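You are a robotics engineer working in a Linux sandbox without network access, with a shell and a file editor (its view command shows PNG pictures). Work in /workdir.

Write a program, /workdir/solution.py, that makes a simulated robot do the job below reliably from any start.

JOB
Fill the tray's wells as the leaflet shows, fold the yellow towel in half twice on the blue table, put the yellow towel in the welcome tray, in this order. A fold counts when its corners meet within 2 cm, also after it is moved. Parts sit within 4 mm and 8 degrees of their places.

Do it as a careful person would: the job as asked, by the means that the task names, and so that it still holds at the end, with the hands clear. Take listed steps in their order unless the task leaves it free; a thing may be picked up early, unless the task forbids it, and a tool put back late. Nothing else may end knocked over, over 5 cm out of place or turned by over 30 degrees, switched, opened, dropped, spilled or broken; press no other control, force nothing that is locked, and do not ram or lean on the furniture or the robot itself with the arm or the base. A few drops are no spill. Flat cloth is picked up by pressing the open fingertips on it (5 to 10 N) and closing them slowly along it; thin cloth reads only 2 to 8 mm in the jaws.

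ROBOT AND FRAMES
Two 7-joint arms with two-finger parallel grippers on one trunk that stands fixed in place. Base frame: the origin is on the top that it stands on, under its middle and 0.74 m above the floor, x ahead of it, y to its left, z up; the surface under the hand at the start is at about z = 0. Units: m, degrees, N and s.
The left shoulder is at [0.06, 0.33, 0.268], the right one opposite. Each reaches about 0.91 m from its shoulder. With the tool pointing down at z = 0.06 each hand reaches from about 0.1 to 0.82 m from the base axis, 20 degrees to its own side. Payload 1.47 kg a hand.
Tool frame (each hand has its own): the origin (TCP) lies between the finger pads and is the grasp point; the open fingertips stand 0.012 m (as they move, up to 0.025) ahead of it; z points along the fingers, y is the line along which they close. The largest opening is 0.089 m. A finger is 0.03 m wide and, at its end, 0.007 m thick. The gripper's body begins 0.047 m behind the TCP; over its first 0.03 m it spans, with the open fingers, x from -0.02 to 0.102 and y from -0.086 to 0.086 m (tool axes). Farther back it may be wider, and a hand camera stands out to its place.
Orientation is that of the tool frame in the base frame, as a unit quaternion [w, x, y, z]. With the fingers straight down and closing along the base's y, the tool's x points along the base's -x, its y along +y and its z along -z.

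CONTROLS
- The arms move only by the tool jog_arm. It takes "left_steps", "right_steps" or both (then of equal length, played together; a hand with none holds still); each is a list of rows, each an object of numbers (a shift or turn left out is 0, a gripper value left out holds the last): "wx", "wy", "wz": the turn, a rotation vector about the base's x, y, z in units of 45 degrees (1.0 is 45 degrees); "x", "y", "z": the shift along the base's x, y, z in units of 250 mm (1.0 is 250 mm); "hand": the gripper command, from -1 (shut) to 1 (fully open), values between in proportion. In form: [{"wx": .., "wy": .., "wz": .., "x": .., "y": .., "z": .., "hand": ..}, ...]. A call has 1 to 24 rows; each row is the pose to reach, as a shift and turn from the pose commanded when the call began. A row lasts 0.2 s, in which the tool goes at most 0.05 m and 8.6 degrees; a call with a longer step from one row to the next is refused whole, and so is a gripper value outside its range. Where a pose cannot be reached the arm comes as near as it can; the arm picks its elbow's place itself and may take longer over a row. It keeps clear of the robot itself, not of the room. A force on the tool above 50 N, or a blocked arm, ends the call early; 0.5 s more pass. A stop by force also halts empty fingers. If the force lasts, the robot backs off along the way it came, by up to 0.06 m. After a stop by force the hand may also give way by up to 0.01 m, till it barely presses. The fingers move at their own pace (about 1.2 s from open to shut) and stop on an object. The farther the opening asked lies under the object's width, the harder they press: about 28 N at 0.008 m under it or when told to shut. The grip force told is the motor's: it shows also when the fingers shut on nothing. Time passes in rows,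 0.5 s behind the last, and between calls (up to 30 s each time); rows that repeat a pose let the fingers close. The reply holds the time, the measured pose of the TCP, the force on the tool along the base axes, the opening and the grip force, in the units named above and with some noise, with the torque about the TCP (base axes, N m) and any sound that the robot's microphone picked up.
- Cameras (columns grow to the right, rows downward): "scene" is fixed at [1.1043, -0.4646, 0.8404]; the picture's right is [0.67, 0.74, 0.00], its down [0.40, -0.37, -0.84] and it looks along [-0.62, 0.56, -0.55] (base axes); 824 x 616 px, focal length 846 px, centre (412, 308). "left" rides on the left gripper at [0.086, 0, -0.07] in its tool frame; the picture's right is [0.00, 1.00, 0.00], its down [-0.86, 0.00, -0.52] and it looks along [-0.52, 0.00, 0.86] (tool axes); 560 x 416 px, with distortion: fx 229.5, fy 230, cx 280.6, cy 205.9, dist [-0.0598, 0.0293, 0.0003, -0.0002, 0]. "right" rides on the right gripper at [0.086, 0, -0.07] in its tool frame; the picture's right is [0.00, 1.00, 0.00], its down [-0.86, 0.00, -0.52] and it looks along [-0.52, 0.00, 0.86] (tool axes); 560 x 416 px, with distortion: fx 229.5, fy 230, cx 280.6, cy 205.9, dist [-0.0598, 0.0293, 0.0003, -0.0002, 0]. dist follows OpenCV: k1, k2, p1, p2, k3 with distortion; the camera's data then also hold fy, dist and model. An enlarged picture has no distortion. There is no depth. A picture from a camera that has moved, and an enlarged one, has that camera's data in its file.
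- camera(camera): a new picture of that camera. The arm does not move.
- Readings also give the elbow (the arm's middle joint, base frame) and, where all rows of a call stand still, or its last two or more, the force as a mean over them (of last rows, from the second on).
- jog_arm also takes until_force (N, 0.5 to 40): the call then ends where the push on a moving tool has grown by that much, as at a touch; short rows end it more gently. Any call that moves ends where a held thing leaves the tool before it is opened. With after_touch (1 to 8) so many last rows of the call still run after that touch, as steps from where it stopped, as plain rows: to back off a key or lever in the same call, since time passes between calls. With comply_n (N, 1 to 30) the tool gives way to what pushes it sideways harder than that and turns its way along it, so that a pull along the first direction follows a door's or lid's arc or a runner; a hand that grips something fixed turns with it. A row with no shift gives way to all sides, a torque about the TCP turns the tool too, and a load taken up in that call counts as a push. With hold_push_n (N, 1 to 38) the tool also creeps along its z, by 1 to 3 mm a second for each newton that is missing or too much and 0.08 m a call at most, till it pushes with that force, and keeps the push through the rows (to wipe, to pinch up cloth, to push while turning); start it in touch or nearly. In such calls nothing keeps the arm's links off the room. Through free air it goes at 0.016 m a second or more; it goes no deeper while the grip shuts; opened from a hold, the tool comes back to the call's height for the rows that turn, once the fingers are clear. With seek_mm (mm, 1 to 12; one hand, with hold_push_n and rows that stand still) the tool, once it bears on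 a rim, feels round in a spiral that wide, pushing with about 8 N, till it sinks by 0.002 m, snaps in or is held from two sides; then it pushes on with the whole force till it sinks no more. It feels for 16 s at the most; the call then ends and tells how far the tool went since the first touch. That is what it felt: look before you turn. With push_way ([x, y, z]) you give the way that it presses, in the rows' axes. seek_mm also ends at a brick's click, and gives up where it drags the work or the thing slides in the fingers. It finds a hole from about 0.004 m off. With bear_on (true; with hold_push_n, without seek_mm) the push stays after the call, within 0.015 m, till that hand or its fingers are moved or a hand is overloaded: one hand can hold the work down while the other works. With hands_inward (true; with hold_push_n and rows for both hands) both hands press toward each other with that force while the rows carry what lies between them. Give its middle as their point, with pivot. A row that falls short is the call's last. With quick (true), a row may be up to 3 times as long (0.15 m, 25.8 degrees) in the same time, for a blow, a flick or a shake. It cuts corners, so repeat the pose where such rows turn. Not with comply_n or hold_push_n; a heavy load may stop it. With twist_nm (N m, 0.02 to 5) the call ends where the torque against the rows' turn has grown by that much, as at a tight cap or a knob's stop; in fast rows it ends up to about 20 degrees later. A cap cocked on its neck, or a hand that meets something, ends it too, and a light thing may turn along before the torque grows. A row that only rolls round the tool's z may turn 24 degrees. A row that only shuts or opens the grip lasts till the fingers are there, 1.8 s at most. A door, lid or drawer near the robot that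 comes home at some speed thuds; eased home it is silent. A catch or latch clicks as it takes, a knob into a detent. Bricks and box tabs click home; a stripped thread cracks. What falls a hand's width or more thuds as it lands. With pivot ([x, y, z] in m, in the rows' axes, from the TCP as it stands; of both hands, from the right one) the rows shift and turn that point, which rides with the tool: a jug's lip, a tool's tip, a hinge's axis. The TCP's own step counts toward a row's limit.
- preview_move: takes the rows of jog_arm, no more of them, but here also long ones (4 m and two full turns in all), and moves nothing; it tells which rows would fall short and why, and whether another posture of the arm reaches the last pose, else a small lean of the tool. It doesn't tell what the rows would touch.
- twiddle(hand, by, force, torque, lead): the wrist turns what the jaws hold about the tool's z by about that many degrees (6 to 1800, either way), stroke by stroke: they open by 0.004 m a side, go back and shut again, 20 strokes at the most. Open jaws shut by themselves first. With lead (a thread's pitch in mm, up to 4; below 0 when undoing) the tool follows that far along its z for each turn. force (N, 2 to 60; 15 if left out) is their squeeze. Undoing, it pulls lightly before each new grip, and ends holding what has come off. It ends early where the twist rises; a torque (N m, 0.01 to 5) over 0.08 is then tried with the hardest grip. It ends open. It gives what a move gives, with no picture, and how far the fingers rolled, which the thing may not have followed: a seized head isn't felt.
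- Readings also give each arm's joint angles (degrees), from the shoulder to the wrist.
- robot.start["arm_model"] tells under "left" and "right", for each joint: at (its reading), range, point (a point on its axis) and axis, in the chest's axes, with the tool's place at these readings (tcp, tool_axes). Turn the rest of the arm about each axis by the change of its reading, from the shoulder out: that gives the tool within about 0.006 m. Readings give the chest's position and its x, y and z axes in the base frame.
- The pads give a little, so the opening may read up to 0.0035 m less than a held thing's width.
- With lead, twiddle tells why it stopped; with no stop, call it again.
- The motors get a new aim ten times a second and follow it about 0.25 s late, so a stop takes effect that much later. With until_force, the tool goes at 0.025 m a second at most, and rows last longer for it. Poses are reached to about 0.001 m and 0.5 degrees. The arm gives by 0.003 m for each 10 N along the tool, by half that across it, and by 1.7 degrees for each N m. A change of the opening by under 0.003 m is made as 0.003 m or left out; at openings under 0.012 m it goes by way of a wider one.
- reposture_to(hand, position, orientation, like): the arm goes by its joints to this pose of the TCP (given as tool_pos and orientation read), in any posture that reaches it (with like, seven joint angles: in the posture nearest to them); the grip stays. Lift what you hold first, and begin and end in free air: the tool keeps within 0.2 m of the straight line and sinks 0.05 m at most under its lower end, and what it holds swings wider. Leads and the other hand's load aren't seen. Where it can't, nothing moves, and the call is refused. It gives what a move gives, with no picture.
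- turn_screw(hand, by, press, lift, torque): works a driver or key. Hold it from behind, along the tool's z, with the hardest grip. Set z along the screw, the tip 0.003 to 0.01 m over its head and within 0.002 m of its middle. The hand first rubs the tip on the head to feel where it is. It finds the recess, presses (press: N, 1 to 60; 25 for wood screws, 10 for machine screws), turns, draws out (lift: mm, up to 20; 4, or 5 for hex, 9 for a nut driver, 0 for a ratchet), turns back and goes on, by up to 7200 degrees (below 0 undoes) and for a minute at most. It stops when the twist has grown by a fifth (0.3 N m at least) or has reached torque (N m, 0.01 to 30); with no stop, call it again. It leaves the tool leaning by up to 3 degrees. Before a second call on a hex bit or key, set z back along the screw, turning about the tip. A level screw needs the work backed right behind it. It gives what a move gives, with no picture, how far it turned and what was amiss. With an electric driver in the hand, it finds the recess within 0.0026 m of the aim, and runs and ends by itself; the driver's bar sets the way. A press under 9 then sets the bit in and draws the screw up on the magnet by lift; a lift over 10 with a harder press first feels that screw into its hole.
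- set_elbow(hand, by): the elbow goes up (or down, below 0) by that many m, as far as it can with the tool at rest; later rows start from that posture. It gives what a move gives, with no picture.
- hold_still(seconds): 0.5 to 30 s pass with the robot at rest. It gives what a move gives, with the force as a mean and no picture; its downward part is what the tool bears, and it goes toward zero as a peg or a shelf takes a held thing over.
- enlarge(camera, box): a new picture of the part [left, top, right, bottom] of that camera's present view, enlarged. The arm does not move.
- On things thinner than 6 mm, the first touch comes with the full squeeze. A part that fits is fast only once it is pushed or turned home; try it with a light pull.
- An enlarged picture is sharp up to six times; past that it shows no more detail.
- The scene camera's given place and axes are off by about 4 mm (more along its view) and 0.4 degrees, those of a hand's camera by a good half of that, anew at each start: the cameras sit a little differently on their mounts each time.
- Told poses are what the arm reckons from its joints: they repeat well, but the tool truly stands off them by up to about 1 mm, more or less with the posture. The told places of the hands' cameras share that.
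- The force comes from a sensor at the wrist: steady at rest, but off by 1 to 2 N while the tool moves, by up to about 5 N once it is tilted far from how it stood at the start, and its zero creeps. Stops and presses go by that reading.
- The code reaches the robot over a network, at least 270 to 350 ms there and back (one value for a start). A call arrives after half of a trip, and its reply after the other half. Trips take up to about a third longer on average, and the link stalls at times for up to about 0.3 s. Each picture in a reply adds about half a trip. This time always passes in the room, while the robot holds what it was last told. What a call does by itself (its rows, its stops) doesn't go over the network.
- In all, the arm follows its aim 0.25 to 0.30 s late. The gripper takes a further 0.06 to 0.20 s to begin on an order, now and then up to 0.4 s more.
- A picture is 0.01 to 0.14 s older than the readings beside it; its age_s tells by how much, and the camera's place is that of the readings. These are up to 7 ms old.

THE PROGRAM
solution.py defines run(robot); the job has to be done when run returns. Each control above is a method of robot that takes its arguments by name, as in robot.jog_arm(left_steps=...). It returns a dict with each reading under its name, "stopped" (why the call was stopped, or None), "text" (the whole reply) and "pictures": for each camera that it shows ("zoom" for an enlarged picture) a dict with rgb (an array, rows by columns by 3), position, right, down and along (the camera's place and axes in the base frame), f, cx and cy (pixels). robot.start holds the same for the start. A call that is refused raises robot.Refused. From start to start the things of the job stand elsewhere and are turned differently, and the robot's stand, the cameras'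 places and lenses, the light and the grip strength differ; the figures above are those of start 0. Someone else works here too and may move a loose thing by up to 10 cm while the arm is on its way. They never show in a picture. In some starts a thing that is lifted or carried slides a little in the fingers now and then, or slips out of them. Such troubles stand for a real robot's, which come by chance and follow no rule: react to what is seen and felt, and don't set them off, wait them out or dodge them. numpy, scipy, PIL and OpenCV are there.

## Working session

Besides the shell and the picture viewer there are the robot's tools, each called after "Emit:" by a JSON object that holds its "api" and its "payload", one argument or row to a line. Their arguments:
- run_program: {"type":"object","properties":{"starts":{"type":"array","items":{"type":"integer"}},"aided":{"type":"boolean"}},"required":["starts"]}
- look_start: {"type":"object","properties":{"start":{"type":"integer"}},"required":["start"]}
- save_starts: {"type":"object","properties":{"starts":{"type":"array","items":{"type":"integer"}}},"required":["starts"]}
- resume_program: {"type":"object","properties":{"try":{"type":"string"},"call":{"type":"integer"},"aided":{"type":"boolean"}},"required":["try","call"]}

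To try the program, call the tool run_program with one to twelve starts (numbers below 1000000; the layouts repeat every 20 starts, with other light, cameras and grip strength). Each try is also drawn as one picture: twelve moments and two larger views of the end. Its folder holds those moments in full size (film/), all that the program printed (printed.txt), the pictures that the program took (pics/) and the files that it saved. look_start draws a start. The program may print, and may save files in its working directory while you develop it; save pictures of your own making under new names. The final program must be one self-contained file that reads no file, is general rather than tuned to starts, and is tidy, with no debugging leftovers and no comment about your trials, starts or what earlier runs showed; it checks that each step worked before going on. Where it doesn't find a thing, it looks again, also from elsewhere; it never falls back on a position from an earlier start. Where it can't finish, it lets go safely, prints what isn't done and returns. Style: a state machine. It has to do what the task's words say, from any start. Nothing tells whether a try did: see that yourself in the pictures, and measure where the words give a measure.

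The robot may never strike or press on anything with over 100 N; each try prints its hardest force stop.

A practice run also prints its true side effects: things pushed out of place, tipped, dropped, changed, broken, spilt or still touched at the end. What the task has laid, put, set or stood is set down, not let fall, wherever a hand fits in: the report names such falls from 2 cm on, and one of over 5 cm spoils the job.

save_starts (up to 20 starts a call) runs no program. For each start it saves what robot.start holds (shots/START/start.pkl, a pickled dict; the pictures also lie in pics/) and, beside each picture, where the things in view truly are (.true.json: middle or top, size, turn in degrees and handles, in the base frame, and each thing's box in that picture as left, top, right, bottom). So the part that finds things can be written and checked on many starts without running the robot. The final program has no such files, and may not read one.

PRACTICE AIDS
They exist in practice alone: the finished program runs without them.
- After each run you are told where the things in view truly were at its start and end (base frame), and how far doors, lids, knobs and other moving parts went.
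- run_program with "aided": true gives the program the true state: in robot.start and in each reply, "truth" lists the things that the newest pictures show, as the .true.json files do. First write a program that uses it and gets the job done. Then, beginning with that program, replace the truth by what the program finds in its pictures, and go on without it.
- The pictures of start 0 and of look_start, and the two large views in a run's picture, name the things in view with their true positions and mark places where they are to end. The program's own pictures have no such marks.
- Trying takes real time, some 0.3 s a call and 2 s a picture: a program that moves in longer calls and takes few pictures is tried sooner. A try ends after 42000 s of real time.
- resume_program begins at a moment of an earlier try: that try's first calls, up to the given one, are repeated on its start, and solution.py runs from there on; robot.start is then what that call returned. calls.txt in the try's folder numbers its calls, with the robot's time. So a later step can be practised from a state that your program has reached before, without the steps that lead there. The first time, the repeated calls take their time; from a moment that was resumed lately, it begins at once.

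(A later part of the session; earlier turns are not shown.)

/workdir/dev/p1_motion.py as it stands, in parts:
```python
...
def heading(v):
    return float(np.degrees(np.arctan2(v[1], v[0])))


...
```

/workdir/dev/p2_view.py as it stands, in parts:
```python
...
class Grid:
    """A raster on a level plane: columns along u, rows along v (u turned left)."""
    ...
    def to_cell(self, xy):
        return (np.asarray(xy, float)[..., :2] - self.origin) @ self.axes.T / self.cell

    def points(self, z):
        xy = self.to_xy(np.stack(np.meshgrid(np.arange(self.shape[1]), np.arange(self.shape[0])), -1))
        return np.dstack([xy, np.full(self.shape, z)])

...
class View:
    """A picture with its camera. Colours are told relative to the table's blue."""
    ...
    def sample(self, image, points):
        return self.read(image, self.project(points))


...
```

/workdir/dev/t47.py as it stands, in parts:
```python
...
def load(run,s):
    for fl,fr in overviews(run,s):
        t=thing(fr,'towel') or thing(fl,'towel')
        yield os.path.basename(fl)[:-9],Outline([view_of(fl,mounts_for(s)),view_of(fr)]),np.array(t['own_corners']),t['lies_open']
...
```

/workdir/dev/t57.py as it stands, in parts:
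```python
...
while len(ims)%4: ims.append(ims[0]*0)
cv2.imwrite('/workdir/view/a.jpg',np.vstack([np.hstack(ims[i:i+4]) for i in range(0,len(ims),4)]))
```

```bash
cd /workdir; cat dev/p6_parts.py
```

```text
from p5_outline import *
#<
# ----------------------------------------------------------------------------
# What is known of the table
# ----------------------------------------------------------------------------

SURE = 0.42                  # the merit from which a part counts as found
STILL_THERE = 0.3            # the same for a part that is where it was last seen


class State(enum.Enum):
    SURVEY = "survey"
    CHOOSE = "choose_part"
    SEARCH = "search_part"
    TAKE = "take_part"
    SEAT = "seat_part"
    SET_DOWN = "set_part_down"
    CHECK_WELLS = "check_wells"
    VIEW_TOWEL = "view_towel"
    SPREAD = "spread_towel"
    DRAW_OUT = "draw_towel_out"
    FIRST_FOLD = "make_first_fold"
    CHECK_STRIP = "check_strip"
    SECOND_FOLD = "make_second_fold"
    CHECK_PACKET = "check_packet"
    SLIDE = "slide_packet"
    STOW = "stow_packet"
    CHECK_STOWED = "check_stowed"
    RECOVER = "recover"
    DONE = "done"


class GiveUp(Exception):
    """The job cannot be finished."""


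def lookout(y, x=0.43, z=0.32, yaw=0.0, pitch=-15.0):
    return Pose(np.array([x, y, z]), downward(yaw, pitch))


def spots_around(middle, size, cell):
    return Grid(middle, size, cell).points(0.0).reshape(-1, 3)


def levelled(pose):
    return standing(at(pose.p, 0.0), heading(pose.R[:, 0]))


def apart(a, b):
    return float(np.linalg.norm(a.p[:2] - b.p[:2]))


def aligned(part, pose, old):
    """The pose, turned about the part's own axis to the look-alike that is nearest to an old pose."""
    turns = pose.R @ turn(np.outer(np.arange(0.0, 360.0, 1.0 if part.is_round else part.step), UP))
    return Pose(pose.p, turns[np.einsum("kij,ij->k", turns, old.R).argmax()])


class Scene:
    """The hands' cameras, and where they last showed the tray, the parts and the heaped towel."""

    def __init__(self, body, start):
        self.body = body
        self.mounts, self.table_colours = {}, {}
        for hand in HANDS:
            view = View(start["pictures"][hand])
            tool = Pose(np.array(start[hand + "_tool_pos"]), orientation_of(start[hand + "_orientation"]))
            shift, support = find_mount(view, tool, start[hand + "_opening"])
            self.mounts[hand] = np.concatenate([shift * (support > 0.6), np.zeros(3)])
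            self.table_colours[hand] = view.table_colour
        self.tray = None
        self.places = {}         # the poses of the loose parts
        self.seated = []         # the parts in their wells
        self.heap = np.zeros((0, 4))

    def look(self, hand):
        picture = self.body.call("camera", camera=hand)["pictures"][hand]
        return View(picture, self.mounts[hand], self.table_colours[hand])

    def park(self, hand):
        if not self.body.is_parked(hand):
            self.body.travel({hand: [PARKED[hand]]})

    def look_from(self, hand, pose):
        """A picture from this pose, with the other arm out of the way; None if the arm cannot get there."""
        try:
            self.park(OTHER[hand])
            self.body.travel({hand: [pose]})
        except OutOfReach:
            return None
        return self.look(hand)

    def empty(self):
        return [part for part in PARTS if part not in self.seated]

    def in_wells(self):
        return [(part, seat(part, self.tray)) for part in self.seated]

    def pillars(self, but, heap=True):
        """Upright cylinders that cover the other parts and the towel."""
        things = [(part, pose) for part, pose in [*self.places.items(), *self.in_wells()] if part is not but]
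        clear = np.full(len(self.heap), heap)
        for pose in self.places.values():
            clear &= np.linalg.norm(self.heap[:, :2] - pose.p[:2], axis=1) > 0.04
        return np.vstack([[[*SHOULDER["left"], 0.05, 0.3]], self.heap[clear], *(part.pillars(pose) for part, pose in things)])

    def find_near(self, part, views, pose, reach):
        """The part's pose within this reach of where it was, or None."""
        spots = spots_around(placed(pose, part.middle), (2 * reach,) * 2, 0.004 if reach < 0.03 else 0.008)
        found, merit = find_part(part, views, spots, fallen=not is_upright(pose))
        return aligned(part, found, pose) if merit > (STILL_THERE if reach < 0.03 else SURE) else None

    def find_again(self, part, views):
        pose = self.places[part]
        return self.find_near(part, views, pose, 0.012) or self.find_near(part, views, pose, 0.125)

    def neighbours_moved(self, view, spot, but):
        """Looks anew at the loose parts round a spot. True if one of them is not where it was."""
        moved = False
        for part, pose in list(self.places.items()):
            if part is not but and apart(pose, spot) < 0.19 and is_upright(pose):
                found = self.find_again(part, [view])
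                if found and apart(found, pose) > 0.012 and part_merit(part, [view], found) > 1.4 * SURE:
                    self.places[part], moved = found, True
        return moved

    def see_tray(self, view, held=()):
        """Finds the tray in this picture. True if it is there."""
        in_the_way = [*held, *self.in_wells()]
        tray = find_tray(view, self.empty(), in_the_way, self.tray)
        if tray is None and self.tray is not None and self.empty():
            tray = find_tray(view, self.empty(), in_the_way)
        if tray is not None:
            self.tray = levelled(tray)
        return tray is not None

    def seek_tray(self, held=lambda: ()):
        """Looks for the tray from several places. True if it is found."""
        for pose in (PARKED["left"], lookout(0.45, 0.4), lookout(0.72, 0.38, yaw=30.0), lookout(0.6, 0.3, pitch=0.0),
                     lookout(0.58, 0.5, 0.42)):
            view = self.look_from("left", pose)
            if view and self.see_tray(view, held()):
                return True
        return False

    def views_of_wells(self):
        """Pictures from over the row of wells, taken one by one as they are asked for."""
        row = placed(self.tray, [WELL_ROW, 0.0, 0.0])
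        square = heading(self.tray.R[:, 0])
        yaws = sorted((square, square + 180.0), key=lambda yaw: abs(wrap(yaw - azimuth("left", row))))
        for yaw in [yaws[0], yaws[0] + 50.0, yaws[1], yaws[0] - 50.0]:
            view = self.look_from("left", lookout(row[1], row[0], 0.23, yaw, 0.0))
            if view:
                yield view

    def inspect_wells(self, parts):
        """What each of these parts' wells shows, from up to three sides."""
        shown = dict.fromkeys(parts)
        for view in itertools.islice(self.views_of_wells(), 3):
            for part in parts:
                if shown[part] != "part":
                    shown[part] = well_shows(part, view, self.tray) or shown[part]
            if all(what == "part" for what in shown.values()):
                break
        return shown


# ----------------------------------------------------------------------------
# States: filling the wells
# ----------------------------------------------------------------------------

PART_SPOTS = spots_around((0.24, 0.0), (0.54, 0.92), 0.008)
TABLE_SPOTS = spots_around((0.18, 0.25), (0.66, 1.44), 0.008)
SEARCH_PLACES = [("left", lookout(0.1)), ("right", lookout(-0.15)), ("left", lookout(0.36)), ("left", PARKED["left"]),
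                 ("left", lookout(0.72, 0.38, yaw=30.0)), ("right", lookout(-0.36)),
                 ("left", lookout(0.08, 0.28, yaw=-30.0, pitch=-25.0)), ("right", lookout(-0.08, 0.28, yaw=30.0, pitch=-25.0))]


class PartStates:
    """The states that put the parts into their wells."""

    def __init__(self, body, scene):
        self.body, self.scene = body, scene
        self.carry = None        # the planned carry
        self.holding = False
        self.least_hang = 0.0    # how far the held part's foot was under the TCP when it was taken
        self.wanted = None       # the part to search for
        self.lost_at = {}        # where each part was last seen or held
        self.second_views = {}   # an earlier picture of each fallen part
        self.failed = []         # (hand, tool pose) of holds that did not work
        self.tries = Counter()

    def survey(self):
        body, scene = self.body, self.scene
        body.travel({"left": [PARKED["left"]], "right": [lookout(-0.12)]}, FULL_OPENING)
        over_tray, views = scene.look("left"), [scene.look("right")]
        body.travel({"left": [lookout(0.22)], "right": [PARKED["right"]]})
        views.append(scene.look("left"))
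        scene.heap = Outline(views).pillars()
        for part in scene.empty():
            pose, merit = find_part(part, views, PART_SPOTS)
            if merit > SURE:
                scene.places[part] = pose
        if not (scene.see_tray(over_tray) or scene.seek_tray()):
            raise GiveUp("the tray was not found")
        return State.CHOOSE

    def shunned(self, hand, tool):
        return any(hand == other and np.linalg.norm(tool.p - pose.p) < 0.02 and np.linalg.norm(turn_between(tool.R, pose.R)) < 25
                   for other, pose in self.failed)

    def plan(self, part, aside=False):
        scene = self.scene
        for heap, spare in ((True, AMPLE), (True, 0.0), (False, 0.0)):
            carry = plan_carry(self.body, part, scene.places[part], scene.tray, scene.pillars(part, heap), self.shunned, spare, aside)
            if carry:
                return carry
        return None

    def choose_part(self):
        """Plans the next carry: the leaflet's next part, or a neighbour that is in its way."""
        scene = self.scene
        if not scene.empty():
            return State.CHECK_WELLS
        part = scene.empty()[0]
        self.tries[part] += 1
        if self.tries[part] > 16:
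            raise GiveUp(f"the {part.name} could not be put into its well")
        unseen = [other for other in scene.empty() if other not in scene.places and not self.tries[other, "search"]]
        if part not in scene.places or unseen:
            self.wanted = unseen[0] if unseen else part
            return State.SEARCH
        self.carry = self.plan(part)
        for other in sorted(scene.places, key=lambda other: apart(scene.places[other], scene.places[part]))[1:3]:
            if self.carry is None and apart(scene.places[other], scene.places[part]) < 0.14:
                self.carry = self.plan(other, aside=True)
        if self.carry is None:
            self.failed = self.failed[len(self.failed) // 2 + 1:]
            return self.lose(part)
        return State.TAKE

    def lose(self, part):
        """Forgets where the part is."""
        if part in self.scene.places:
            self.lost_at[part] = self.scene.places.pop(part)
        self.second_views.pop(part, None)
        return State.CHOOSE

    def search_part(self):
        """Looks for a part, standing or fallen, from more and more places."""
        part, scene = self.wanted, self.scene
        self.tries[part, "search"] += 1
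        near = self.lost_at.get(part, lookout(0.0))
        if apart(near, seat(part, scene.tray)) < 0.06 and scene.inspect_wells([part])[part] == "part":
            scene.seated.append(part)
            return State.CHOOSE
        places = sorted(SEARCH_PLACES, key=lambda place: apart(place[1], near))
        if part in self.lost_at:
            hand = "left" if near.p[1] > 0.0 else "right"
            places.insert(0, (hand, Pose(at(near.p, 0.28), downward(azimuth(hand, near.p), -5.0))))
        doubtful = []
        for hand, pose in places:
            view = scene.look_from(hand, pose)
            if view is None:
                continue
            found, merit = find_part(part, [view], TABLE_SPOTS[np.linalg.norm(TABLE_SPOTS - at(pose.p, 0.0), axis=1) < 0.5], True)
            if merit > 1.4 * SURE and self.confirm(part, found, view):
                return State.CHOOSE
            if 0.5 * SURE < merit <= 1.4 * SURE:
                doubtful.append((merit, found, view))
        for _, found, view in sorted(doubtful, key=lambda entry: -entry[0])[:3]:
            if self.confirm(part, found, view):
                return State.CHOOSE
        if self.tries[part, "search"] > 1 and part is scene.empty()[0]:
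            raise GiveUp(f"the {part.name} was not found")
        return State.CHOOSE

    def confirm(self, part, pose, first_view):
        """Takes a closer look at what may be the part. True if it is."""
        scene, middle = self.scene, placed(pose, part.middle)
        hand = "left" if middle[1] > 0.0 else "right"
        outward = azimuth(hand, middle)
        for yaw, ahead in ((outward + 40.0, 0.04), (outward - 40.0, 0.04), (outward, 0.13)):
            view = scene.look_from(hand, Pose(at(middle[:2] + ahead * direction(yaw), 0.2), downward(yaw, -10.0)))
            if view:
                found, merit = find_part(part, [first_view, view], spots_around(middle, (0.1, 0.1), 0.006), True)
                if merit > SURE:
                    scene.places[part], self.second_views[part] = found, view
                return merit > SURE
        return False

    def come_over_part(self, tool):
        """Goes over the part, if possible in a posture that lasts for the whole carry."""
        carry = self.carry
        if carry.direct:
            try:
                return self.body.travel({carry.hand: carry_path(carry.hand, tool, compose(carry.goal, carry.hold))},
                                        open_for(carry.width))
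            except OutOfReach:
                pass
        return self.body.travel({carry.hand: pick_path(tool)}, open_for(carry.width))

    def take_part(self):
        body, scene = self.body, self.scene
        part, hand, hold, width = self.carry[:4]
        planned = scene.places[part]
        scene.park(OTHER[hand])
        self.failed.append((hand, compose(planned, hold)))
        self.come_over_part(compose(planned, hold))
        view = scene.look(hand)
        pose = scene.find_again(part, [view] if is_upright(planned) else [view, self.second_views.get(part, view)])
        if pose is None:
            return self.lose(part)
        scene.places[part] = pose
        tool = compose(pose, hold)
        crowded = scene.neighbours_moved(view, pose, part) and hand_room(tool, open_for(width), scene.pillars(part)) < 0.002
        if crowded or apart(pose, planned) > 0.015 or np.linalg.norm(turn_between(pose.R, planned.R)) > 20:
            self.failed.pop()
            return State.CHOOSE

        tool = raised(tool, max(0.0, 0.002 - tip_height(tool)))
        body.move({hand: raised(tool, CLEAR_HEIGHT - 0.015 - tip_height(tool))})
        if body.move({hand: tool}, until_force=6) and body.pose(hand).p[2] > tool.p[2] + 0.005:
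            raise Setback(f"the fingers met something over the {part.name}")
        body.grip([hand], width - 0.006)
        if not -0.0047 < body.opening(hand) - width < 0.004:
            raise Setback(f"the jaws did not close on the {part.name}")
        self.holding = True
        self.failed.pop()
        self.carry = self.carry._replace(hold=compose(inverse(pose), body.pose(hand)))
        self.least_hang = self.carry.hold.p[2]
        self.lose(part)
        body.jog({hand: line(tool, raised(tool, 0.03), 0.0075) + line(raised(tool, 0.03), over(tool, 0.0), 0.025)})
        self.check_grip()
        return State.SEAT if self.carry.into_well else State.SET_DOWN

    def still_holds(self):
        return self.holding and self.body.opening(self.carry.hand) > self.carry.width - 0.0052

    def check_grip(self):
        if not self.still_holds():
            raise Setback(f"the {self.carry.part.name} is no longer in the jaws")

    def held_pose(self):
        return compose(self.body.pose(self.carry.hand), inverse(self.carry.hold))

    def see_hold(self, felt=False):
        """A new picture from the carrying hand; it tells how the part now sits in the jaws."""
        part, hand = self.carry[:2]
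        self.check_grip()
        view, tool = self.scene.look(hand), self.body.pose(hand)
        pose = part_in_hand(part, view, tool, self.carry.hold, felt)
        if pose is not None:
            self.carry = self.carry._replace(hold=compose(inverse(pose), tool))
        return view

    def highest_foot(self):
        """How high the held part's foot can be at most, since it can only have slid down."""
        return self.body.pose(self.carry.hand).p[2] - self.least_hang

    def lower_part(self, goal, above):
        """Lowers the held part from this height over a pose till it touches."""
        hand, tool = self.carry.hand, compose(goal, self.carry.hold)
        try:
            self.body.move({hand: raised(tool, above)}, step=0.02)
            self.body.move({hand: raised(tool, -0.012)}, until_force=3)
        except OutOfReach:
            self.failed.append((hand, tool))
            raise
        self.check_grip()

    def let_go(self, spare):
        body, hand = self.body, self.carry.hand
        body.grip([hand], min(self.carry.width + spare, FULL_OPENING))
        self.holding = False
        tool = body.pose(hand)
        body.move({hand: over(tool, tip_height(tool))}, step=0.025)

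    def other_well_goal(self):
        """A pose in the well for the part as it is held now, or None."""
        part, hand, hold, width = self.carry[:4]
        goals = well_goals(part, self.scene.tray, hold, width, self.scene.pillars(part))
        return next((goal for goal in goals if not self.shunned(hand, compose(goal, hold))
                     and self.body.can_do(hand, set_path(compose(goal, hold)))), None)

    def come_over_well(self):
        """Takes the held part over its well, wherever the tray now is. False if that cannot be done."""
        body, scene = self.body, self.scene
        part, hand = self.carry[:2]
        planned_for, goal = scene.tray, self.carry.goal
        for _ in range(5):
            if goal is None or apart(scene.tray, planned_for) > 0.015:
                planned_for, goal = scene.tray, self.other_well_goal()
                if goal is None:
                    return False
            try:
                body.travel({hand: set_path(compose(goal, self.carry.hold))})
            except OutOfReach:
                self.failed.append((hand, compose(goal, self.carry.hold)))
                goal = None
                continue
            view = self.see_hold()
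            if not (scene.see_tray(view, [(part, self.held_pose())]) or scene.seek_tray(lambda: [(part, self.held_pose())])):
                return False
            if apart(scene.tray, planned_for) <= 0.015 and apart(self.held_pose(), goal) < 0.04:
                self.carry = self.carry._replace(goal=compose(scene.tray, compose(inverse(planned_for), goal)))
                return True
        return False

    def aim_at_well(self, spin, felt):
        """Where the held part has to go, from one picture of both it and its well; None if the well is not seen there."""
        scene, part = self.scene, self.carry.part
        view = self.see_hold(felt)
        in_the_way = [(part, self.held_pose()), *scene.in_wells()]
        tray, support = tray_by_wells(view, scene.tray, scene.empty()[:2], in_the_way, 0.003)
        if support < 0.45:
            return None
        scene.tray = levelled(tray)
        return compose(tray, spin)

    def seat_part(self):
        body, scene = self.body, self.scene
        part, hand = self.carry[:2]
        depth = WELL_TOP - TRAY_FLOOR
        if not self.come_over_well():
            return State.SET_DOWN
        goal, spin = self.carry.goal, compose(inverse(scene.tray), self.carry.goal)
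        if hand_room(compose(goal, self.carry.hold), self.carry.width + 0.012, scene.pillars(part)) < -0.002:
            return State.SET_DOWN
        body.move({hand: raised(compose(goal, self.carry.hold), depth + 0.015)}, step=0.025)
        on_rim = False
        for attempt in range(4):
            aim = self.aim_at_well(spin, felt=on_rim)
            if aim is None and self.tries[part, "well"] < 2:
                self.tries[part, "well"] += 1
                body.move({hand: over(body.pose(hand), self.held_pose().p[2])})
                return State.SEAT
            goal = aim or goal
            self.lower_part(goal, depth + 0.012)
            foot = self.held_pose().p[2]
            on_rim = -0.005 < self.highest_foot() - WELL_TOP < 0.02
            if on_rim:
                felt = raised(self.held_pose(), WELL_TOP - foot)
                self.carry = self.carry._replace(hold=compose(inverse(felt), body.pose(hand)))
                if attempt > 0:
                    body.call("jog_arm", **{hand + "_steps": [{"z": 0.0}] * 3}, hold_push_n=8, seek_mm=4, push_way=[0, 0, -1])
            elif TRAY_FLOOR + 0.004 < foot < WELL_TOP:
                body.move({hand: body.shifted(hand, (TRAY_FLOOR - foot - 0.004) * UP)}, until_force=7)
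            foot = self.held_pose().p[2]
            if self.highest_foot() < WELL_TOP - 0.006 and foot < TRAY_FLOOR + 0.012:
                self.check_grip()
                self.let_go(0.012)
                scene.seated.append(part)
                if well_shows(part, scene.look(hand), scene.tray) != "part":
                    self.verify([part])
                return State.CHOOSE
            body.move({hand: body.shifted(hand, (WELL_TOP + 0.015 - foot) * UP)}, step=0.02)
        body.move({hand: over(body.pose(hand), self.held_pose().p[2])})
        return State.SET_DOWN

    def verify(self, parts):
        """Parts that were felt to sink into their wells are searched for again if a well shows empty."""
        for part, shown in self.scene.inspect_wells(parts).items():
            if shown == "nothing":
                self.scene.seated.remove(part)
                self.lost_at[part] = seat(part, self.scene.tray)

    def set_part_down(self):
        """Stands the held part on a free place of the table."""
        body, scene = self.body, self.scene
        part, hand = self.carry[:2]
        goal = None if self.carry.into_well else self.carry.goal
        for _ in range(3):
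            if goal is None:
                goals = table_goals(self.carry.hold, hand, scene.pillars(part))
                goal = next((goal for goal in goals if body.can_do(hand, set_path(compose(goal, self.carry.hold)))), None)
                if goal is None:
                    raise Setback(f"there is no place to stand the {part.name}")
            body.travel({hand: set_path(compose(goal, self.carry.hold))})
            moved = scene.neighbours_moved(self.see_hold(), goal, part)
            if not moved or pillar_gaps(goal.p, scene.pillars(part)) > 0.06:
                break
            goal = None
        else:
            raise Setback(f"the place for the {part.name} is not free")
        self.lower_part(goal, 0.025)
        if self.held_pose().p[2] > 0.02:
            raise Setback(f"the {part.name} met something over the table")
        scene.places[part] = levelled(self.held_pose())
        self.let_go(SPARE_OPENING)
        return State.CHOOSE

    def check_wells(self):
        if not self.scene.seek_tray():
            raise GiveUp("the tray was not found again")
        self.verify(PARTS)
        return State.CHOOSE if self.scene.empty() else State.VIEW_TOWEL

    def recover(self):
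        """After a setback: a part that is still held is stood on the table; else the hand lets go and rises."""
        body = self.body
        body.call("hold_still", seconds=0.5)
        if self.carry is None:
            return State.CHOOSE if self.scene.tray else State.SURVEY
        part, hand = self.carry[:2]
        if self.still_holds():
            self.tries[part, "stuck"] += 1
            if self.tries[part, "stuck"] <= 3:
                body.move({hand: over(body.pose(hand), min(self.held_pose().p[2], CLEAR_HEIGHT))})
                self.carry = self.carry._replace(into_well=True)
                return State.SET_DOWN
            body.move({hand: body.shifted(hand, -self.held_pose().p[2] * UP)}, until_force=3)
        if self.holding:
            self.lost_at[part] = self.held_pose()
        if self.holding or tip_height(body.pose(hand)) < CLEAR_HEIGHT - 0.02:
            body.grip([hand], open_for(self.carry.width))
            self.holding = False
            body.move({hand: over(body.pose(hand), min(tip_height(body.pose(hand)), CLEAR_HEIGHT - 0.02))})
            self.lose(part)
        return State.CHOOSE
```

```bash
cd /workdir; cat dev/p2_view.py dev/t59.py dev/x26.py dev/x29.py dev/go.py
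```

```text
from p1_motion import *
#<
# ----------------------------------------------------------------------------
# Pictures
# ----------------------------------------------------------------------------

CAMERA_IN_TOOL = np.array([0.086, 0.0, -0.07])


class Grid:
    """A raster on a level plane: columns along u, rows along v (u turned left)."""

    def __init__(self, middle, size, cell, angle=0.0):
        self.cell = cell
        self.axes = np.array([direction(angle), direction(angle + 90.0)])
        self.shape = (int(size[1] / cell) + 1, int(size[0] / cell) + 1)
        self.origin = np.asarray(middle, float)[:2] - (np.array(self.shape[::-1]) - 1) * cell / 2 @ self.axes

    def to_xy(self, cells):
        return self.origin + np.asarray(cells, float) * self.cell @ self.axes

    def to_cell(self, xy):
        return (np.asarray(xy, float)[..., :2] - self.origin) @ self.axes.T / self.cell

    def points(self, z):
        xy = self.to_xy(np.stack(np.meshgrid(np.arange(self.shape[1]), np.arange(self.shape[0])), -1))
        return np.dstack([xy, np.full(self.shape, z)])

    def read(self, raster, xy):
        cells = self.to_cell(xy)
        return ndimage.map_coordinates(raster.astype(np.float32), [cells[..., 1], cells[..., 0]], order=1)


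class View:
    """A picture with its camera. Colours are told relative to the table's blue."""

    def __init__(self, picture, mount=None, usual_table_colour=(108.0, 131.0, 151.0)):
        self.told_position = np.array(picture["position"], float)
        told = np.array([picture["right"], picture["down"], picture["along"]], float)
        self.told_axes = Rotation.from_matrix(told).as_matrix()
        self.focal = np.array([picture["f"], picture.get("fy", picture["f"])])
        self.centre = np.array([picture["cx"], picture["cy"]])
        self.dist = picture.get("dist")
        self.remount(np.zeros(6) if mount is None else mount)
        self.rgb = cv2.GaussianBlur(picture["rgb"].astype(np.float32), (0, 0), 0.7) + 4.0
        self.size = np.array(self.rgb.shape[1::-1])
        self.table_colour = self.find_table_colour(usual_table_colour)
        self.shades = (self.rgb / self.table_colour.mean()).astype(np.float32)
        red, green, blue = np.moveaxis(np.log(self.rgb / self.table_colour), 2, 0)
        # warmth, greenness and lightness; all three are 0 on the table
        self.tones = np.dstack([red - blue, green - (red + blue) / 2, (red + green + blue) / 3]).astype(np.float32)
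        self.likeness = {}

    def colour(self, *names):
        """For each pixel, how well it fits any of these colours."""
        if names not in self.likeness:
            self.likeness[names] = np.max([COLOURS[name](*np.moveaxis(self.tones, 2, 0)) for name in names], 0)
        return self.likeness[names]

    def remount(self, mount):
        """Corrects the told camera place by a shift (m) and a turn (degrees) in its own axes."""
        self.position = self.told_position + mount[:3] @ self.told_axes
        self.axes = turn(mount[3:]) @ self.told_axes

    def find_table_colour(self, usual):
        spots = Grid((0.25, 0.25), (0.5, 1.2), 0.008).points(0.0).reshape(-1, 3)
        colours = self.sample(self.rgb, spots[self.sees(spots)])
        colours = colours[(colours[:, 2] > 1.1 * colours[:, 0]) & (colours[:, 2] > 50)]
        return np.median(colours, 0) if len(colours) > 20 else np.array(usual)

    def project(self, points):
        local = (np.asarray(points, float) - self.position) @ self.axes.T
        plane = local[..., :2] / np.maximum(local[..., 2:], 1e-3)
        if self.dist is not None:
            k1, k2, p1, p2, k3 = self.dist
            x, y = plane[..., 0], plane[..., 1]
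            r = np.minimum(x * x + y * y, 4.0)
            plane = np.stack([x * k + 2 * p1 * x * y + p2 * (r + 2 * x * x),
                              y * k + p1 * (r + 2 * y * y) + 2 * p2 * x * y], -1)
        return plane * self.focal + self.centre - 0.5

    def rays(self, pixels):
        plane = (np.asarray(pixels, float) + 0.5 - self.centre) / self.focal
        if self.dist is not None:
            plane = cv2.undistortPoints(plane.reshape(-1, 1, 2), np.eye(3), np.array(self.dist, float)).reshape(plane.shape)
        return np.concatenate([plane, np.ones(plane.shape[:-1] + (1,))], -1) @ self.axes

    def on_level(self, pixels, z):
        rays = self.rays(pixels)
        return self.position + rays * ((z - self.position[2]) / np.minimum(rays[..., 2:], -1e-3))

    def sees(self, points, border=2):
        pixels = self.project(points)
        ahead = (np.asarray(points) - self.position) @ self.axes[2] > 0.02
        return ahead & np.all((pixels >= border) & (pixels <= self.size - 1 - border), -1)

    @staticmethod
    def read(image, pixels):
        flat = np.clip(pixels, -1e4, 1e4).astype(np.float32).reshape(-1, 2)
        padded = np.zeros((-(-max(len(flat), 1) // 1024) * 1024, 2), np.float32)
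        padded[:len(flat)] = flat
        values = cv2.remap(image, padded.reshape(-1, 1024, 2), None, cv2.INTER_LINEAR, borderMode=cv2.BORDER_REPLICATE)
        return values.reshape(len(padded), -1)[:len(flat)].reshape(pixels.shape[:-1] + image.shape[2:])

    def sample(self, image, points):
        return self.read(image, self.project(points))


def ramp(values, zero, one):
    return np.clip((values - zero) / (one - zero), 0.0, 1.0)


def band(values, low, high, soft):
    return ramp(values, low - soft, low) * ramp(values, high + soft, high)


# How well a pixel's warmth w, greenness g and lightness l fit each colour, from 0 to 1.
COLOURS = {
    "table": lambda w, g, l: band(w, -0.2, 0.14, 0.06) * band(g, -0.05, 0.05, 0.03),
    "blue": lambda w, g, l: ramp(w, 0.3, 0.2) * band(g - 0.3 * np.minimum(w, 0) + 0.05 * np.maximum(l, 0), 0.052, 0.2, 0.025),
    "hollow": lambda w, g, l: COLOURS["blue"](w, g, l) * ramp(l, 0.2, -0.1),
    "green": lambda w, g, l: ramp(g, 0.18, 0.27) * ramp(w, 0.75, 0.6),
    "orange": lambda w, g, l: ramp(w, 1.15, 1.35) * ramp(g, 0.18, 0.11),
    "pink": lambda w, g, l: ramp(g, -0.075, -0.115) * band(w, 0.38, 0.68, 0.12),
    "brown": lambda w, g, l: ramp(g, 0.0, -0.04) * band(w, 0.85, 1.3, 0.2) * ramp(l, 0.2, 0.0),
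    "label": lambda w, g, l: band(g, -0.07, 0.03, 0.04) * band(w, 0.33, 0.6, 0.12),
    "white": lambda w, g, l: COLOURS["label"](w, g, l) * ramp(l, -0.5, 0.0),
    "oak": lambda w, g, l: band(w, 0.75, 1.6, 0.15) * band(g, -0.01, 0.11, 0.04),
    "yellow": lambda w, g, l: ramp(w, 0.6, 0.8) * ramp(g - 0.07 * w, 0.04, 0.08),
    "stripe": lambda w, g, l: band(w, 0.27, 0.7, 0.08) * band(g, -0.06, 0.2, 0.03) * ramp(l, -0.45, -0.25),
    "black": lambda w, g, l: ramp(l, -0.8, -1.0) * band(w, 0.1, 0.7, 0.1),
}


def disc(radius):
    return cv2.getStructuringElement(cv2.MORPH_ELLIPSE, (2 * int(radius) + 1,) * 2)


def largest_blob(mask):
    count, labels, stats, _ = cv2.connectedComponentsWithStats(mask.astype(np.uint8))
    if count < 2:
        return np.zeros(mask.shape, bool)
    return labels == 1 + np.argmax(stats[1:, cv2.CC_STAT_AREA])
"""collects corner close-ups with truth"""
from t48 import *
import pickle
out=[]
for d in sorted(glob.glob('/workdir/runs/0[345]*')):
    run,s=d.split('/')[-1].split('_start')
    if int(run)<37 or not os.path.exists(d+'/log.txt'): continue
    fs=sorted([f for f in glob.glob(d+'/pics/*.png') if not os.path.basename(f).startswith('000')],key=lambda f:int(os.path.basename(f).split('_')[0]))
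    for f,z in zip(fs,fs[1:]):
        if 'zoom' not in z or not('left' in f or 'right' in f): continue
        try: t=thing(f,'towel')
        except Exception: continue
        v=view_of(f); zj=json.load(open(z[:-3]+'json'))
        if v.position[2]>0.215 or np.linalg.norm(np.array(zj['position'])-v.position)>0.01: continue
        C=np.array(t['own_corners']); dd=np.linalg.norm(C-v.position,axis=1); c=C[np.linalg.norm(C-C[dd.argmin()],axis=1)<0.09]
        if len(c) not in(2,4) or c[:,2].max()>0.05: continue
        floor=0.006*(c[:,2].min()>0.0075); top=floor+0.006*len(c)
        o=Outline([v],around(c[:,:2].mean(0)),floor+0.003*len(c)); k=o.corner_near(c[:,:2].mean(0),0.04)
        if k is None: print('no corner',f); continue
        out.append(dict(f=f,z=z,c=c,floor=floor,top=top,p=k.p,sides=k.sides,cam=v.position,colour=v.table_colour))
pickle.dump(out,open('corners.pkl','wb')); print(len(out),sum(len(o['c'])==2 for o in out),sum(o['floor']>0 for o in out))
from go import *
def layers(s,T,order,side):
    C=np.array(s.thing('towel')['own_corners'])[order]*1000; A=np.array([T.packet.along,side*left_of(T.packet.along)])
    D=np.linalg.norm(C[:,None,:2]-C[:,:2],axis=2).max(); L=(C[:,:2]-C[0,:2])@A.T
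    return 'D%.0f '%D+' '.join('%d,%d,%d'%(*l.round(),c[2]) for l,c in zip(L,C))
def corner_looks(s,job,side,z):
    T=job.towel; P=T.packet; hem=side*left_of(P.along); c=P.corner(P.along,hem); out=unit(P.along+hem); s.corner_zoom=True
    for yaw in (heading(out),heading(hem),heading(P.along)):
        pose=Pose(at(c+0.05*out-0.086*direction(yaw),z),downward(yaw))
        if T.has_room([pose],0.06) and job.body.can_do('left',[pose]) and job.scene.look_from('left',pose): break
    s.corner_zoom=False
def run(robot):
    n=start_no(); names=['B1','B2','B3']; p7_towel.TUNE['lay']=names[n%3]
    s,job=fresh(robot); T=job.towel; state=State.SURVEY; k=0
    drive(s,job,state,stop=(State.STOW,),seconds=5400)
    if T.packet is None: return
    side=-np.sign(T.packet.along[1]); corner_looks(s,job,side,0.115)
    order=np.argsort(np.array(s.thing('towel')['own_corners'])[:,2]); print('pre',layers(s,T,order,side))
    follow=T.cloth.follow
    def stepwise(stations):
        if len(stations)!=5: return follow(stations)
        for st in stations:
            follow([st]); s.zoom(np.array(s.last['left_tool_pos'])-[0,0,0.07],0.16)
    while k<5 and time.time()-s.t0<6300:
        p7_towel.TUNE['lay']=names[(n+k)%3]; T.cloth.follow=stepwise if k==2 else follow; k+=1; s.log('#','STOW',s.n); s.corner_zoom=False
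        try:
            nxt=T.stow_packet()
            if nxt is not State.CHECK_STOWED: print('stow >',nxt.name); break
            s.log('#','CHECK_STOWED',s.n); ok=T.measure_packet(TRAY_FLOOR+0.014); corner_looks(s,job,side,0.125)
            loc=job.scene.tray.R[:2,:2].T@(T.packet.middle-T.bed)*1000
            print(p7_towel.TUNE['lay'],layers(s,T,order,side),'at %d,%d'%(loc[0],(T.packet.middle-T.bed)@T.packet.along*1000),round(time.time()-s.t0))
            s.zoom(at(T.bed,0.04),0.13)
            if not ok: break
        except Setback as e: print(e); break
        except Exception: print(traceback.format_exc()[-600:]); break
from go import *
from x24 import nxt_params
from x26 import layers,corner_looks
def run(robot):
    P=nxt_params(); fine=P.pop('fine',0); p7_towel.TUNE.update(P)
    s,job=resumed(robot); T=job.towel; body=job.body
    order=np.argsort(np.array(s.thing('towel')['own_corners'])[:,2]); side=P.get('side',-1)
    T.packet=Rectangle(np.array([0.425,T.centre+0.17]),FORWARD,0.257,0.165,1.0)
    state=State.CHECK_PACKET; follow=T.cloth.follow; over=T.come_over_tray
    def tell(name):
        s.zoom(np.array(s.last['left_tool_pos'])-[0,0,0.04],0.13); tool=body.pose('left')
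        L=(np.array(s.thing('towel')['own_corners'])[order]-tool.p)@tool.R*1000
        print(' ',name,s.last['left_opening'],' '.join('%d,%d,%d'%tuple(l) for l in L.round()))
    def stepwise(stations):
        if len(stations)==4: tell('grip'); return follow(stations)
        for part in (stations[:3],stations[3:4],stations[4:5],stations[5:]) if fine else (stations,): follow(part); tell('lay')
    def overtray(*a): r=over(*a); return r
    T.cloth.follow=stepwise; T.come_over_tray=overtray
    try:
      for k in range(9):
        s.log('#',state.name,s.n); nxt=job.step(state)
        if state is State.STOW: s.zoom(at(T.packet.middle,0.03),0.16)
        if state is State.CHECK_STOWED: corner_looks(s,job,side,0.125)
        if state is State.CHECK_STOWED: print(s.n,state.name,'>',nxt.name,layers(s,T,order,side),'at %d,%d'%((T.packet.middle-T.bed)@T.packet.along*1000,(T.packet.middle-T.bed)@left_of(T.packet.along)*1000),round(time.time()-s.t0))
        if nxt in (State.DONE,State.VIEW_TOWEL,State.RECOVER): break
        state=nxt
    except Exception: print(traceback.format_exc()[-900:])
"""dev driver"""
import os,pickle,traceback,time
from p7_towel import *
import p7_towel
from dbg import Spy
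def start_no(): return int(os.getcwd().split('start')[-1].split('/')[0])
def cstr(s):
    t=s.thing('towel'); C=np.array(t['own_corners'])*1000
    D=np.linalg.norm(C[:,None,:2]-C[:,:2],axis=2)
    if D.max()<60: return 'SPREAD %.0f '%D.max()+' '.join('%d,%d,%d'%tuple(c) for c in (C-[*C[C[:,2].argmin(),:2],0])[np.argsort(C[:,2])])
    if max(D[0,3],D[1,2])<60: return 'strip '+' '.join('%d,%d,%d'%tuple(c) for c in C)
    return 'o%.2f'%t['lies_open']
def drive(s,job,state,stop=(),limit=200,quiet=(State.CHOOSE,),seconds=5400):
    trail=[]; rec=0
    try:
        for _ in range(limit):
            if state is State.DONE or state in stop or time.time()-s.t0>seconds: break
            n0=s.n; s.log('#',state.name,s.n); s.corner_zoom=state in(State.CHECK_STRIP,State.CHECK_PACKET,State.STOW,State.CHECK_STOWED); nxt=job.step(state)
            c=job.parts.carry
            if job.stage is job.parts:
                if state not in quiet: trail.append(state.name[:3].lower()+(':'+c.part.name[:3]+c.hand[0] if state is State.TAKE else ''))
            else:
                if trail: print(' '.join(trail)); trail=[]
                if state in(State.VIEW_TOWEL,State.CHECK_STRIP,State.CHECK_PACKET,State.CHECK_STOWED):
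                    try: print(f"{s.n} {state.name[:1]+state.name[6:9]} {cstr(s)} >{nxt.name[:4]}")
                    except StopIteration: print(n0,state.name,'>',nxt.name)
            rec=rec+1 if nxt is State.RECOVER and state is State.RECOVER else 0
            if rec>3: break
            state=nxt
    except GiveUp as e: print('GIVEUP',e)
    except Exception: print(traceback.format_exc()[-900:])
    if trail: print(' '.join(trail))
    print('end',state.name,'call',s.n,'t',round(s.last['t']),'real',round(time.time()-s.t0))
def resumed(robot):
    s=Spy(robot); n=start_no()
    st=pickle.load(open(f'/workdir/starts/{n}.pkl','rb')); job=Job(s,st)
    s.camera(camera='scene'); t=s.thing('oak'); job.scene.tray=standing(at(t['centre'],0),t['yaw']); job.scene.seated=list(PARTS); job.stage=job.towel
    return s,job
def fresh(robot):
    os.makedirs('/workdir/starts',exist_ok=True); pickle.dump(dict(robot.start),open(f'/workdir/starts/{start_no()}.pkl','wb'))
    s=Spy(robot); return s,Job(s,robot.start)
```

```bash
cd /workdir/dev; cat t48.py dbg.py; sed -i "s/        except Exception: continue/        except Exception: continue\n        if t is None or 'own_corners' not in t: continue/" t59.py; time python3 t59.py 2>&1 | tail -20
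```

```text
from t44 import *
from t31 import tray_of
def pics_by_state(run,s):
    d=f'/workdir/runs/{run}_start{s}'; fs=sorted([f for f in glob.glob(d+'/pics/*.png') if not os.path.basename(f).startswith('000')],key=lambda f:int(os.path.basename(f).split('_')[0])); k=-1; out=[]
    for l in open(d+'/log.txt'):
        w=l.split()
        if w[0]=='#': out.append((w[1],[]))
        if len(w)>2 and w[2] in('camera','enlarge') and 'REFUSED' not in l:
            k+=1
            if out and k<len(fs): out[-1][1].append(fs[k])
    return out
if __name__=='__main__':
  ims=[]
  for s in eval(sys.argv[2]):
    for st,fs in pics_by_state(sys.argv[1],s):
        if st=='FIRST_FOLD' and len(fs)>=4:
            fl,fr=fs[-2:]; C=np.array(thing(fr,'towel')['own_corners']); lo=C[np.argsort(C[:,2])[:2]]; lo=lo[np.argsort(-lo[:,1])]
            o=Outline([view_of(fl,mounts_for(s)),view_of(fr)],Grid((0.45,lo[:,1].mean()),(0.18,0.66),0.001),0.003)
            L,R=o.corner_near(lo[0,:2],0.07),o.corner_near(lo[1,:2],0.07); P=o.points[o.between(R,L)][4:-4]
            res=P[:,0]-np.polyval(np.polyfit(P[:,1],P[:,0],2),P[:,1])
            print(s,(lo*1000).round().astype(int).tolist(),(L.p*1000).round(),(R.p*1000).round(),round(L.quality,2),round(R.quality,2),'res %.1f'%(1000*np.abs(res).max()),'bend %.0f'%np.abs(o.bends[o.between(R,L)][12:-12]).max(),o.real[o.between(R,L)].mean().round(2), 'contrast',np.percentile(o.grid.read(o.contrast,P[10:-10,None]-np.array([[d,0] for d in np.arange(0.012,0.06,0.004)])),[50,95]).round(1))
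import time, numpy as np, pickle, json, os
class Spy:
    """dev wrapper: logs every call to log.txt, keeps truth"""
    def __init__(s,robot):
        s._r=robot; s.start=robot.start; s.Refused=robot.Refused; s.t0=time.time(); s.f=open('log.txt','w'); s.truth={}; s.n=0; s.last=robot.start; s._tr(robot.start); s.lastpic=None
    def _tr(s,r):
        for t in r.get('truth') or []: s.truth[t['name']]=t
    def thing(s,n): return next(t for k,t in s.truth.items() if n in k)
    def log(s,*a): print(*a,file=s.f,flush=True)
    def __getattr__(s,name):
        def f(**k):
            s.n+=1
            d={a:(len(v) if a.endswith('steps') else v) for a,v in k.items() if a not in('like','orientation','position')}
            try: r=getattr(s._r,name)(**k)
            except s.Refused as e: s.log(s.n,name,d,'REFUSED',e); raise
            s._tr(r); x=''
            if 'left_tool_pos' in r:
                s.last=r
                for h in ('left','right'):
                    if h+'_steps' in k or k.get('hand')==h: x+=f" |{h[0]} {r[h+'_tool_pos']} o={r[h+'_opening']} F={r[h+'_ft_force']} e={r[h+'_elbow'][0]:.2f}"
            ex=[l[:150] for l in r['text'].split('\n') if any(w in l for w in ['reach','sound','heard','short','stopped','first touch','hardest'])]
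            s.log(f"{s.n} t={s.last['t']:.0f}/{time.time()-s.t0:.0f}",name,d,x,*ex)
            if r.get('pictures') and r.get('truth'):
                import glob
                fs=sorted(glob.glob('pics/*.png'))
                if fs: json.dump(r['truth'],open(fs[-1].replace('.png','.true.json'),'w'))
            if s.corner_zoom and name=='camera' and k['camera']!='scene': s.zoom_corner(k['camera'],r)
            if s.watch and name=='jog_arm': s.zoom(s.last[s.watch+'_tool_pos'])
            return r
        return f
    corner_zoom=False
    def zoom_corner(s,cam,r):
        from p2_view import View
        try: C=np.array(s.thing('towel')['own_corners'])
        except StopIteration: return
        v=View(r['pictures'][cam]); d=np.linalg.norm(C-v.position,axis=1); p=C[d<d.min()+0.05].mean(0)
        if d.min()<0.26 and v.sees(p,30):
            c=np.clip(v.project(p),[72,54],[488,362]); s.enlarge(camera=cam,box=[int(c[0]-72),int(c[1]-54),int(c[0]+72),int(c[1]+54)])
    watch=None; scene=None; half=0.15
    def zoom(s,p,half=None):
        from p2_view import View
        if s.scene is None: s.scene=View(s.camera(camera='scene')['pictures']['scene'])
        v=s.scene; p=np.array(p)-[0,0,0.03]; c=v.project(p); h=(half or s.half)*v.focal[0]/np.linalg.norm(p-v.position)
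        c=np.clip(c,[h*4/3,h],[824-h*4/3,616-h])
        s.enlarge(camera='scene',box=[int(c[0]-h*4/3),int(c[1]-h),int(c[0]+h*4/3),int(c[1]+h)])
        try: s.log('[C',(np.array(s.thing('towel')['own_corners'])*1000).round().astype(int).tolist())
        except StopIteration: pass
    def towel(s,m='',cam='scene',show=True):
        s.camera(camera=cam); t=s.thing('towel'); C=np.array(t['own_corners'])
        msg=f"[{s.last['t']:.0f}/{time.time()-s.t0:.0f}] {m} C={(C*1000).round().astype(int).tolist()} open={t['lies_open']} top={t['top_z']} o={s.last['left_opening']},{s.last['right_opening']}"
        s.log(msg)
        if show: print(msg,flush=True)
        return C
no corner /workdir/runs/047_start27/pics/353_left.png
no corner /workdir/runs/047_start27/pics/397_left.png
no corner /workdir/runs/047_start27/pics/431_left.png
no corner /workdir/runs/047_start31/pics/363_left.png
no corner /workdir/runs/047_start33/pics/326_left.png
no corner /workdir/runs/047_start33/pics/367_left.png
no corner /workdir/runs/047_start34/pics/364_left.png
239 54 14
real	0m12.244s
user	0m11.794s
sys	0m0.259s
```

```bash
cd /workdir/dev; cat > t60.py <<'E'
from t48 import *
import pickle
S=pickle.load(open('corners.pkl','rb'))
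def spread(c): return 1000*np.linalg.norm(c[:,None,:2]-c[:,:2],axis=2).max()
def zview(o):
    j=json.load(open(o['z'][:-3]+'json')); j['rgb']=cv2.imread(o['z'])[...,::-1]
    v=View(j,None,o['colour']); return v
if __name__=='__main__':
    n=int(sys.argv[1]); sel=[o for o in S if len(o['c'])==n]
    sel.sort(key=lambda o:spread(o['c']))
    print([ (round(spread(o['c'])),round(o['cam'][2],2)) for o in sel])
    if len(sys.argv)>2: sel=[o for o in sel if eval(sys.argv[2])]
    sel=[sel[k] for k in np.unique(np.linspace(0,len(sel)-1,20).round().astype(int))]
    ims=[]
    for o in sel:
        v=zview(o); u,w=o['sides']; mid=o['p']+0.02*(u+w)
        g=Grid(mid,(0.084,0.084),0.00025,heading(u)); im=v.sample(v.rgb,g.points(o['top']))[...,::-1].clip(0,255).astype(np.uint8).copy()
        for c in o['c']:
            r=c-v.position; q=v.position+r*(o['top']-v.position[2])/r[2]
            cv2.circle(im,tuple(g.to_cell(q).round().astype(int).tolist()),3,(0,0,255),-1)
        cv2.putText(im,'%s %.0f z%.2f'%(o['f'].split('/')[3][:3]+'/'+o['f'].split('start')[1][:2],spread(o['c']),o['cam'][2]),(5,20),0,0.6,(255,0,0),2)
        ims.append(im)
    while len(ims)%5: ims.append(ims[0]*0)
    cv2.imwrite('/workdir/view/a.jpg',np.vstack([np.hstack(ims[k:k+5]) for k in range(0,len(ims),5)]))
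E
python3 t60.py 4 "o['cam'][2]<0.205" | cut -c1-2500
```

```text
[(7, np.float64(0.18)), (7, np.float64(0.18)), (7, np.float64(0.17)), (8, np.float64(0.18)), (8, np.float64(0.19)), (8, np.float64(0.18)), (8, np.float64(0.18)), (8, np.float64(0.16)), (8, np.float64(0.18)), (8, np.float64(0.16)), (9, np.float64(0.19)), (9, np.float64(0.18)), (9, np.float64(0.19)), (9, np.float64(0.18)), (9, np.float64(0.16)), (9, np.float64(0.18)), (9, np.float64(0.16)), (9, np.float64(0.2)), (9, np.float64(0.19)), (9, np.float64(0.19)), (10, np.float64(0.18)), (10, np.float64(0.19)), (10, np.float64(0.18)), (10, np.float64(0.19)), (10, np.float64(0.18)), (10, np.float64(0.16)), (10, np.float64(0.2)), (10, np.float64(0.18)), (10, np.float64(0.19)), (11, np.float64(0.18)), (11, np.float64(0.17)), (11, np.float64(0.18)), (11, np.float64(0.19)), (12, np.float64(0.2)), (13, np.float64(0.18)), (13, np.float64(0.16)), (13, np.float64(0.2)), (13, np.float64(0.2)), (13, np.float64(0.18)), (14, np.float64(0.18)), (16, np.float64(0.18)), (18, np.float64(0.2)), (18, np.float64(0.2)), (19, np.float64(0.2)), (19, np.float64(0.2)), (19, np.float64(0.18)), (19, np.float64(0.16)), (20, np.float64(0.19)), (20, np.float64(0.2)), (20, np.float64(0.18)), (22, np.float64(0.21)), (22, np.float64(0.19)), (24, np.float64(0.2)), (25, np.float64(0.18)), (25, np.float64(0.2)), (26, np.float64(0.2)), (26, np.float64(0.18)), (30, np.float64(0.2)), (30, np.float64(0.2)), (31, np.float64(0.18)), (31, np.float64(0.16)), (31, np.float64(0.18)), (31, np.float64(0.16)), (31, np.float64(0.18)), (31, np.float64(0.16)), (31, np.float64(0.18)), (31, np.float64(0.16)), (31, np.float64(0.18)), (31, np.float64(0.16)), (31, np.float64(0.18)), (31, np.float64(0.16)), (31, np.float64(0.18)), (31, np.float64(0.16)), (31, np.float64(0.18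)), (31, np.float64(0.16)), (31, np.float64(0.18)), (31, np.float64(0.16)), (31, np.float64(0.18)), (31, np.float64(0.16)), (31, np.float64(0.18)), (31, np.float64(0.16)), (31, np.float64(0.18)), (31, np.float64(0.16)), (31, np.float64(0.18)), (31, np.float64(0.16)), (31, np.float64(0.18)), (31, np.float64(0.16)), (31, np.float64(0.18)), (31, np.float64(0.16)), (31, np.float64(0.18)), (31, np.float64(0.16)), (31, np.float64(0.18)), (31, np.float64(0.16)), (31, np.float64(0.18)), (31, np.float64(0.16)), (31, np.float64(0.18)), (31, np.float64(0.16)), (31, np.float64(0.18)), (31, np.float64(0.16)), (31, np.float64(0.18)), (31, np.float64(0.16)), (31, np.float64(0.18)), (31, np.float64(0.16)), (31, np.float64(0.18)), (31, np.float64(0.16)), (31, np.float6
```

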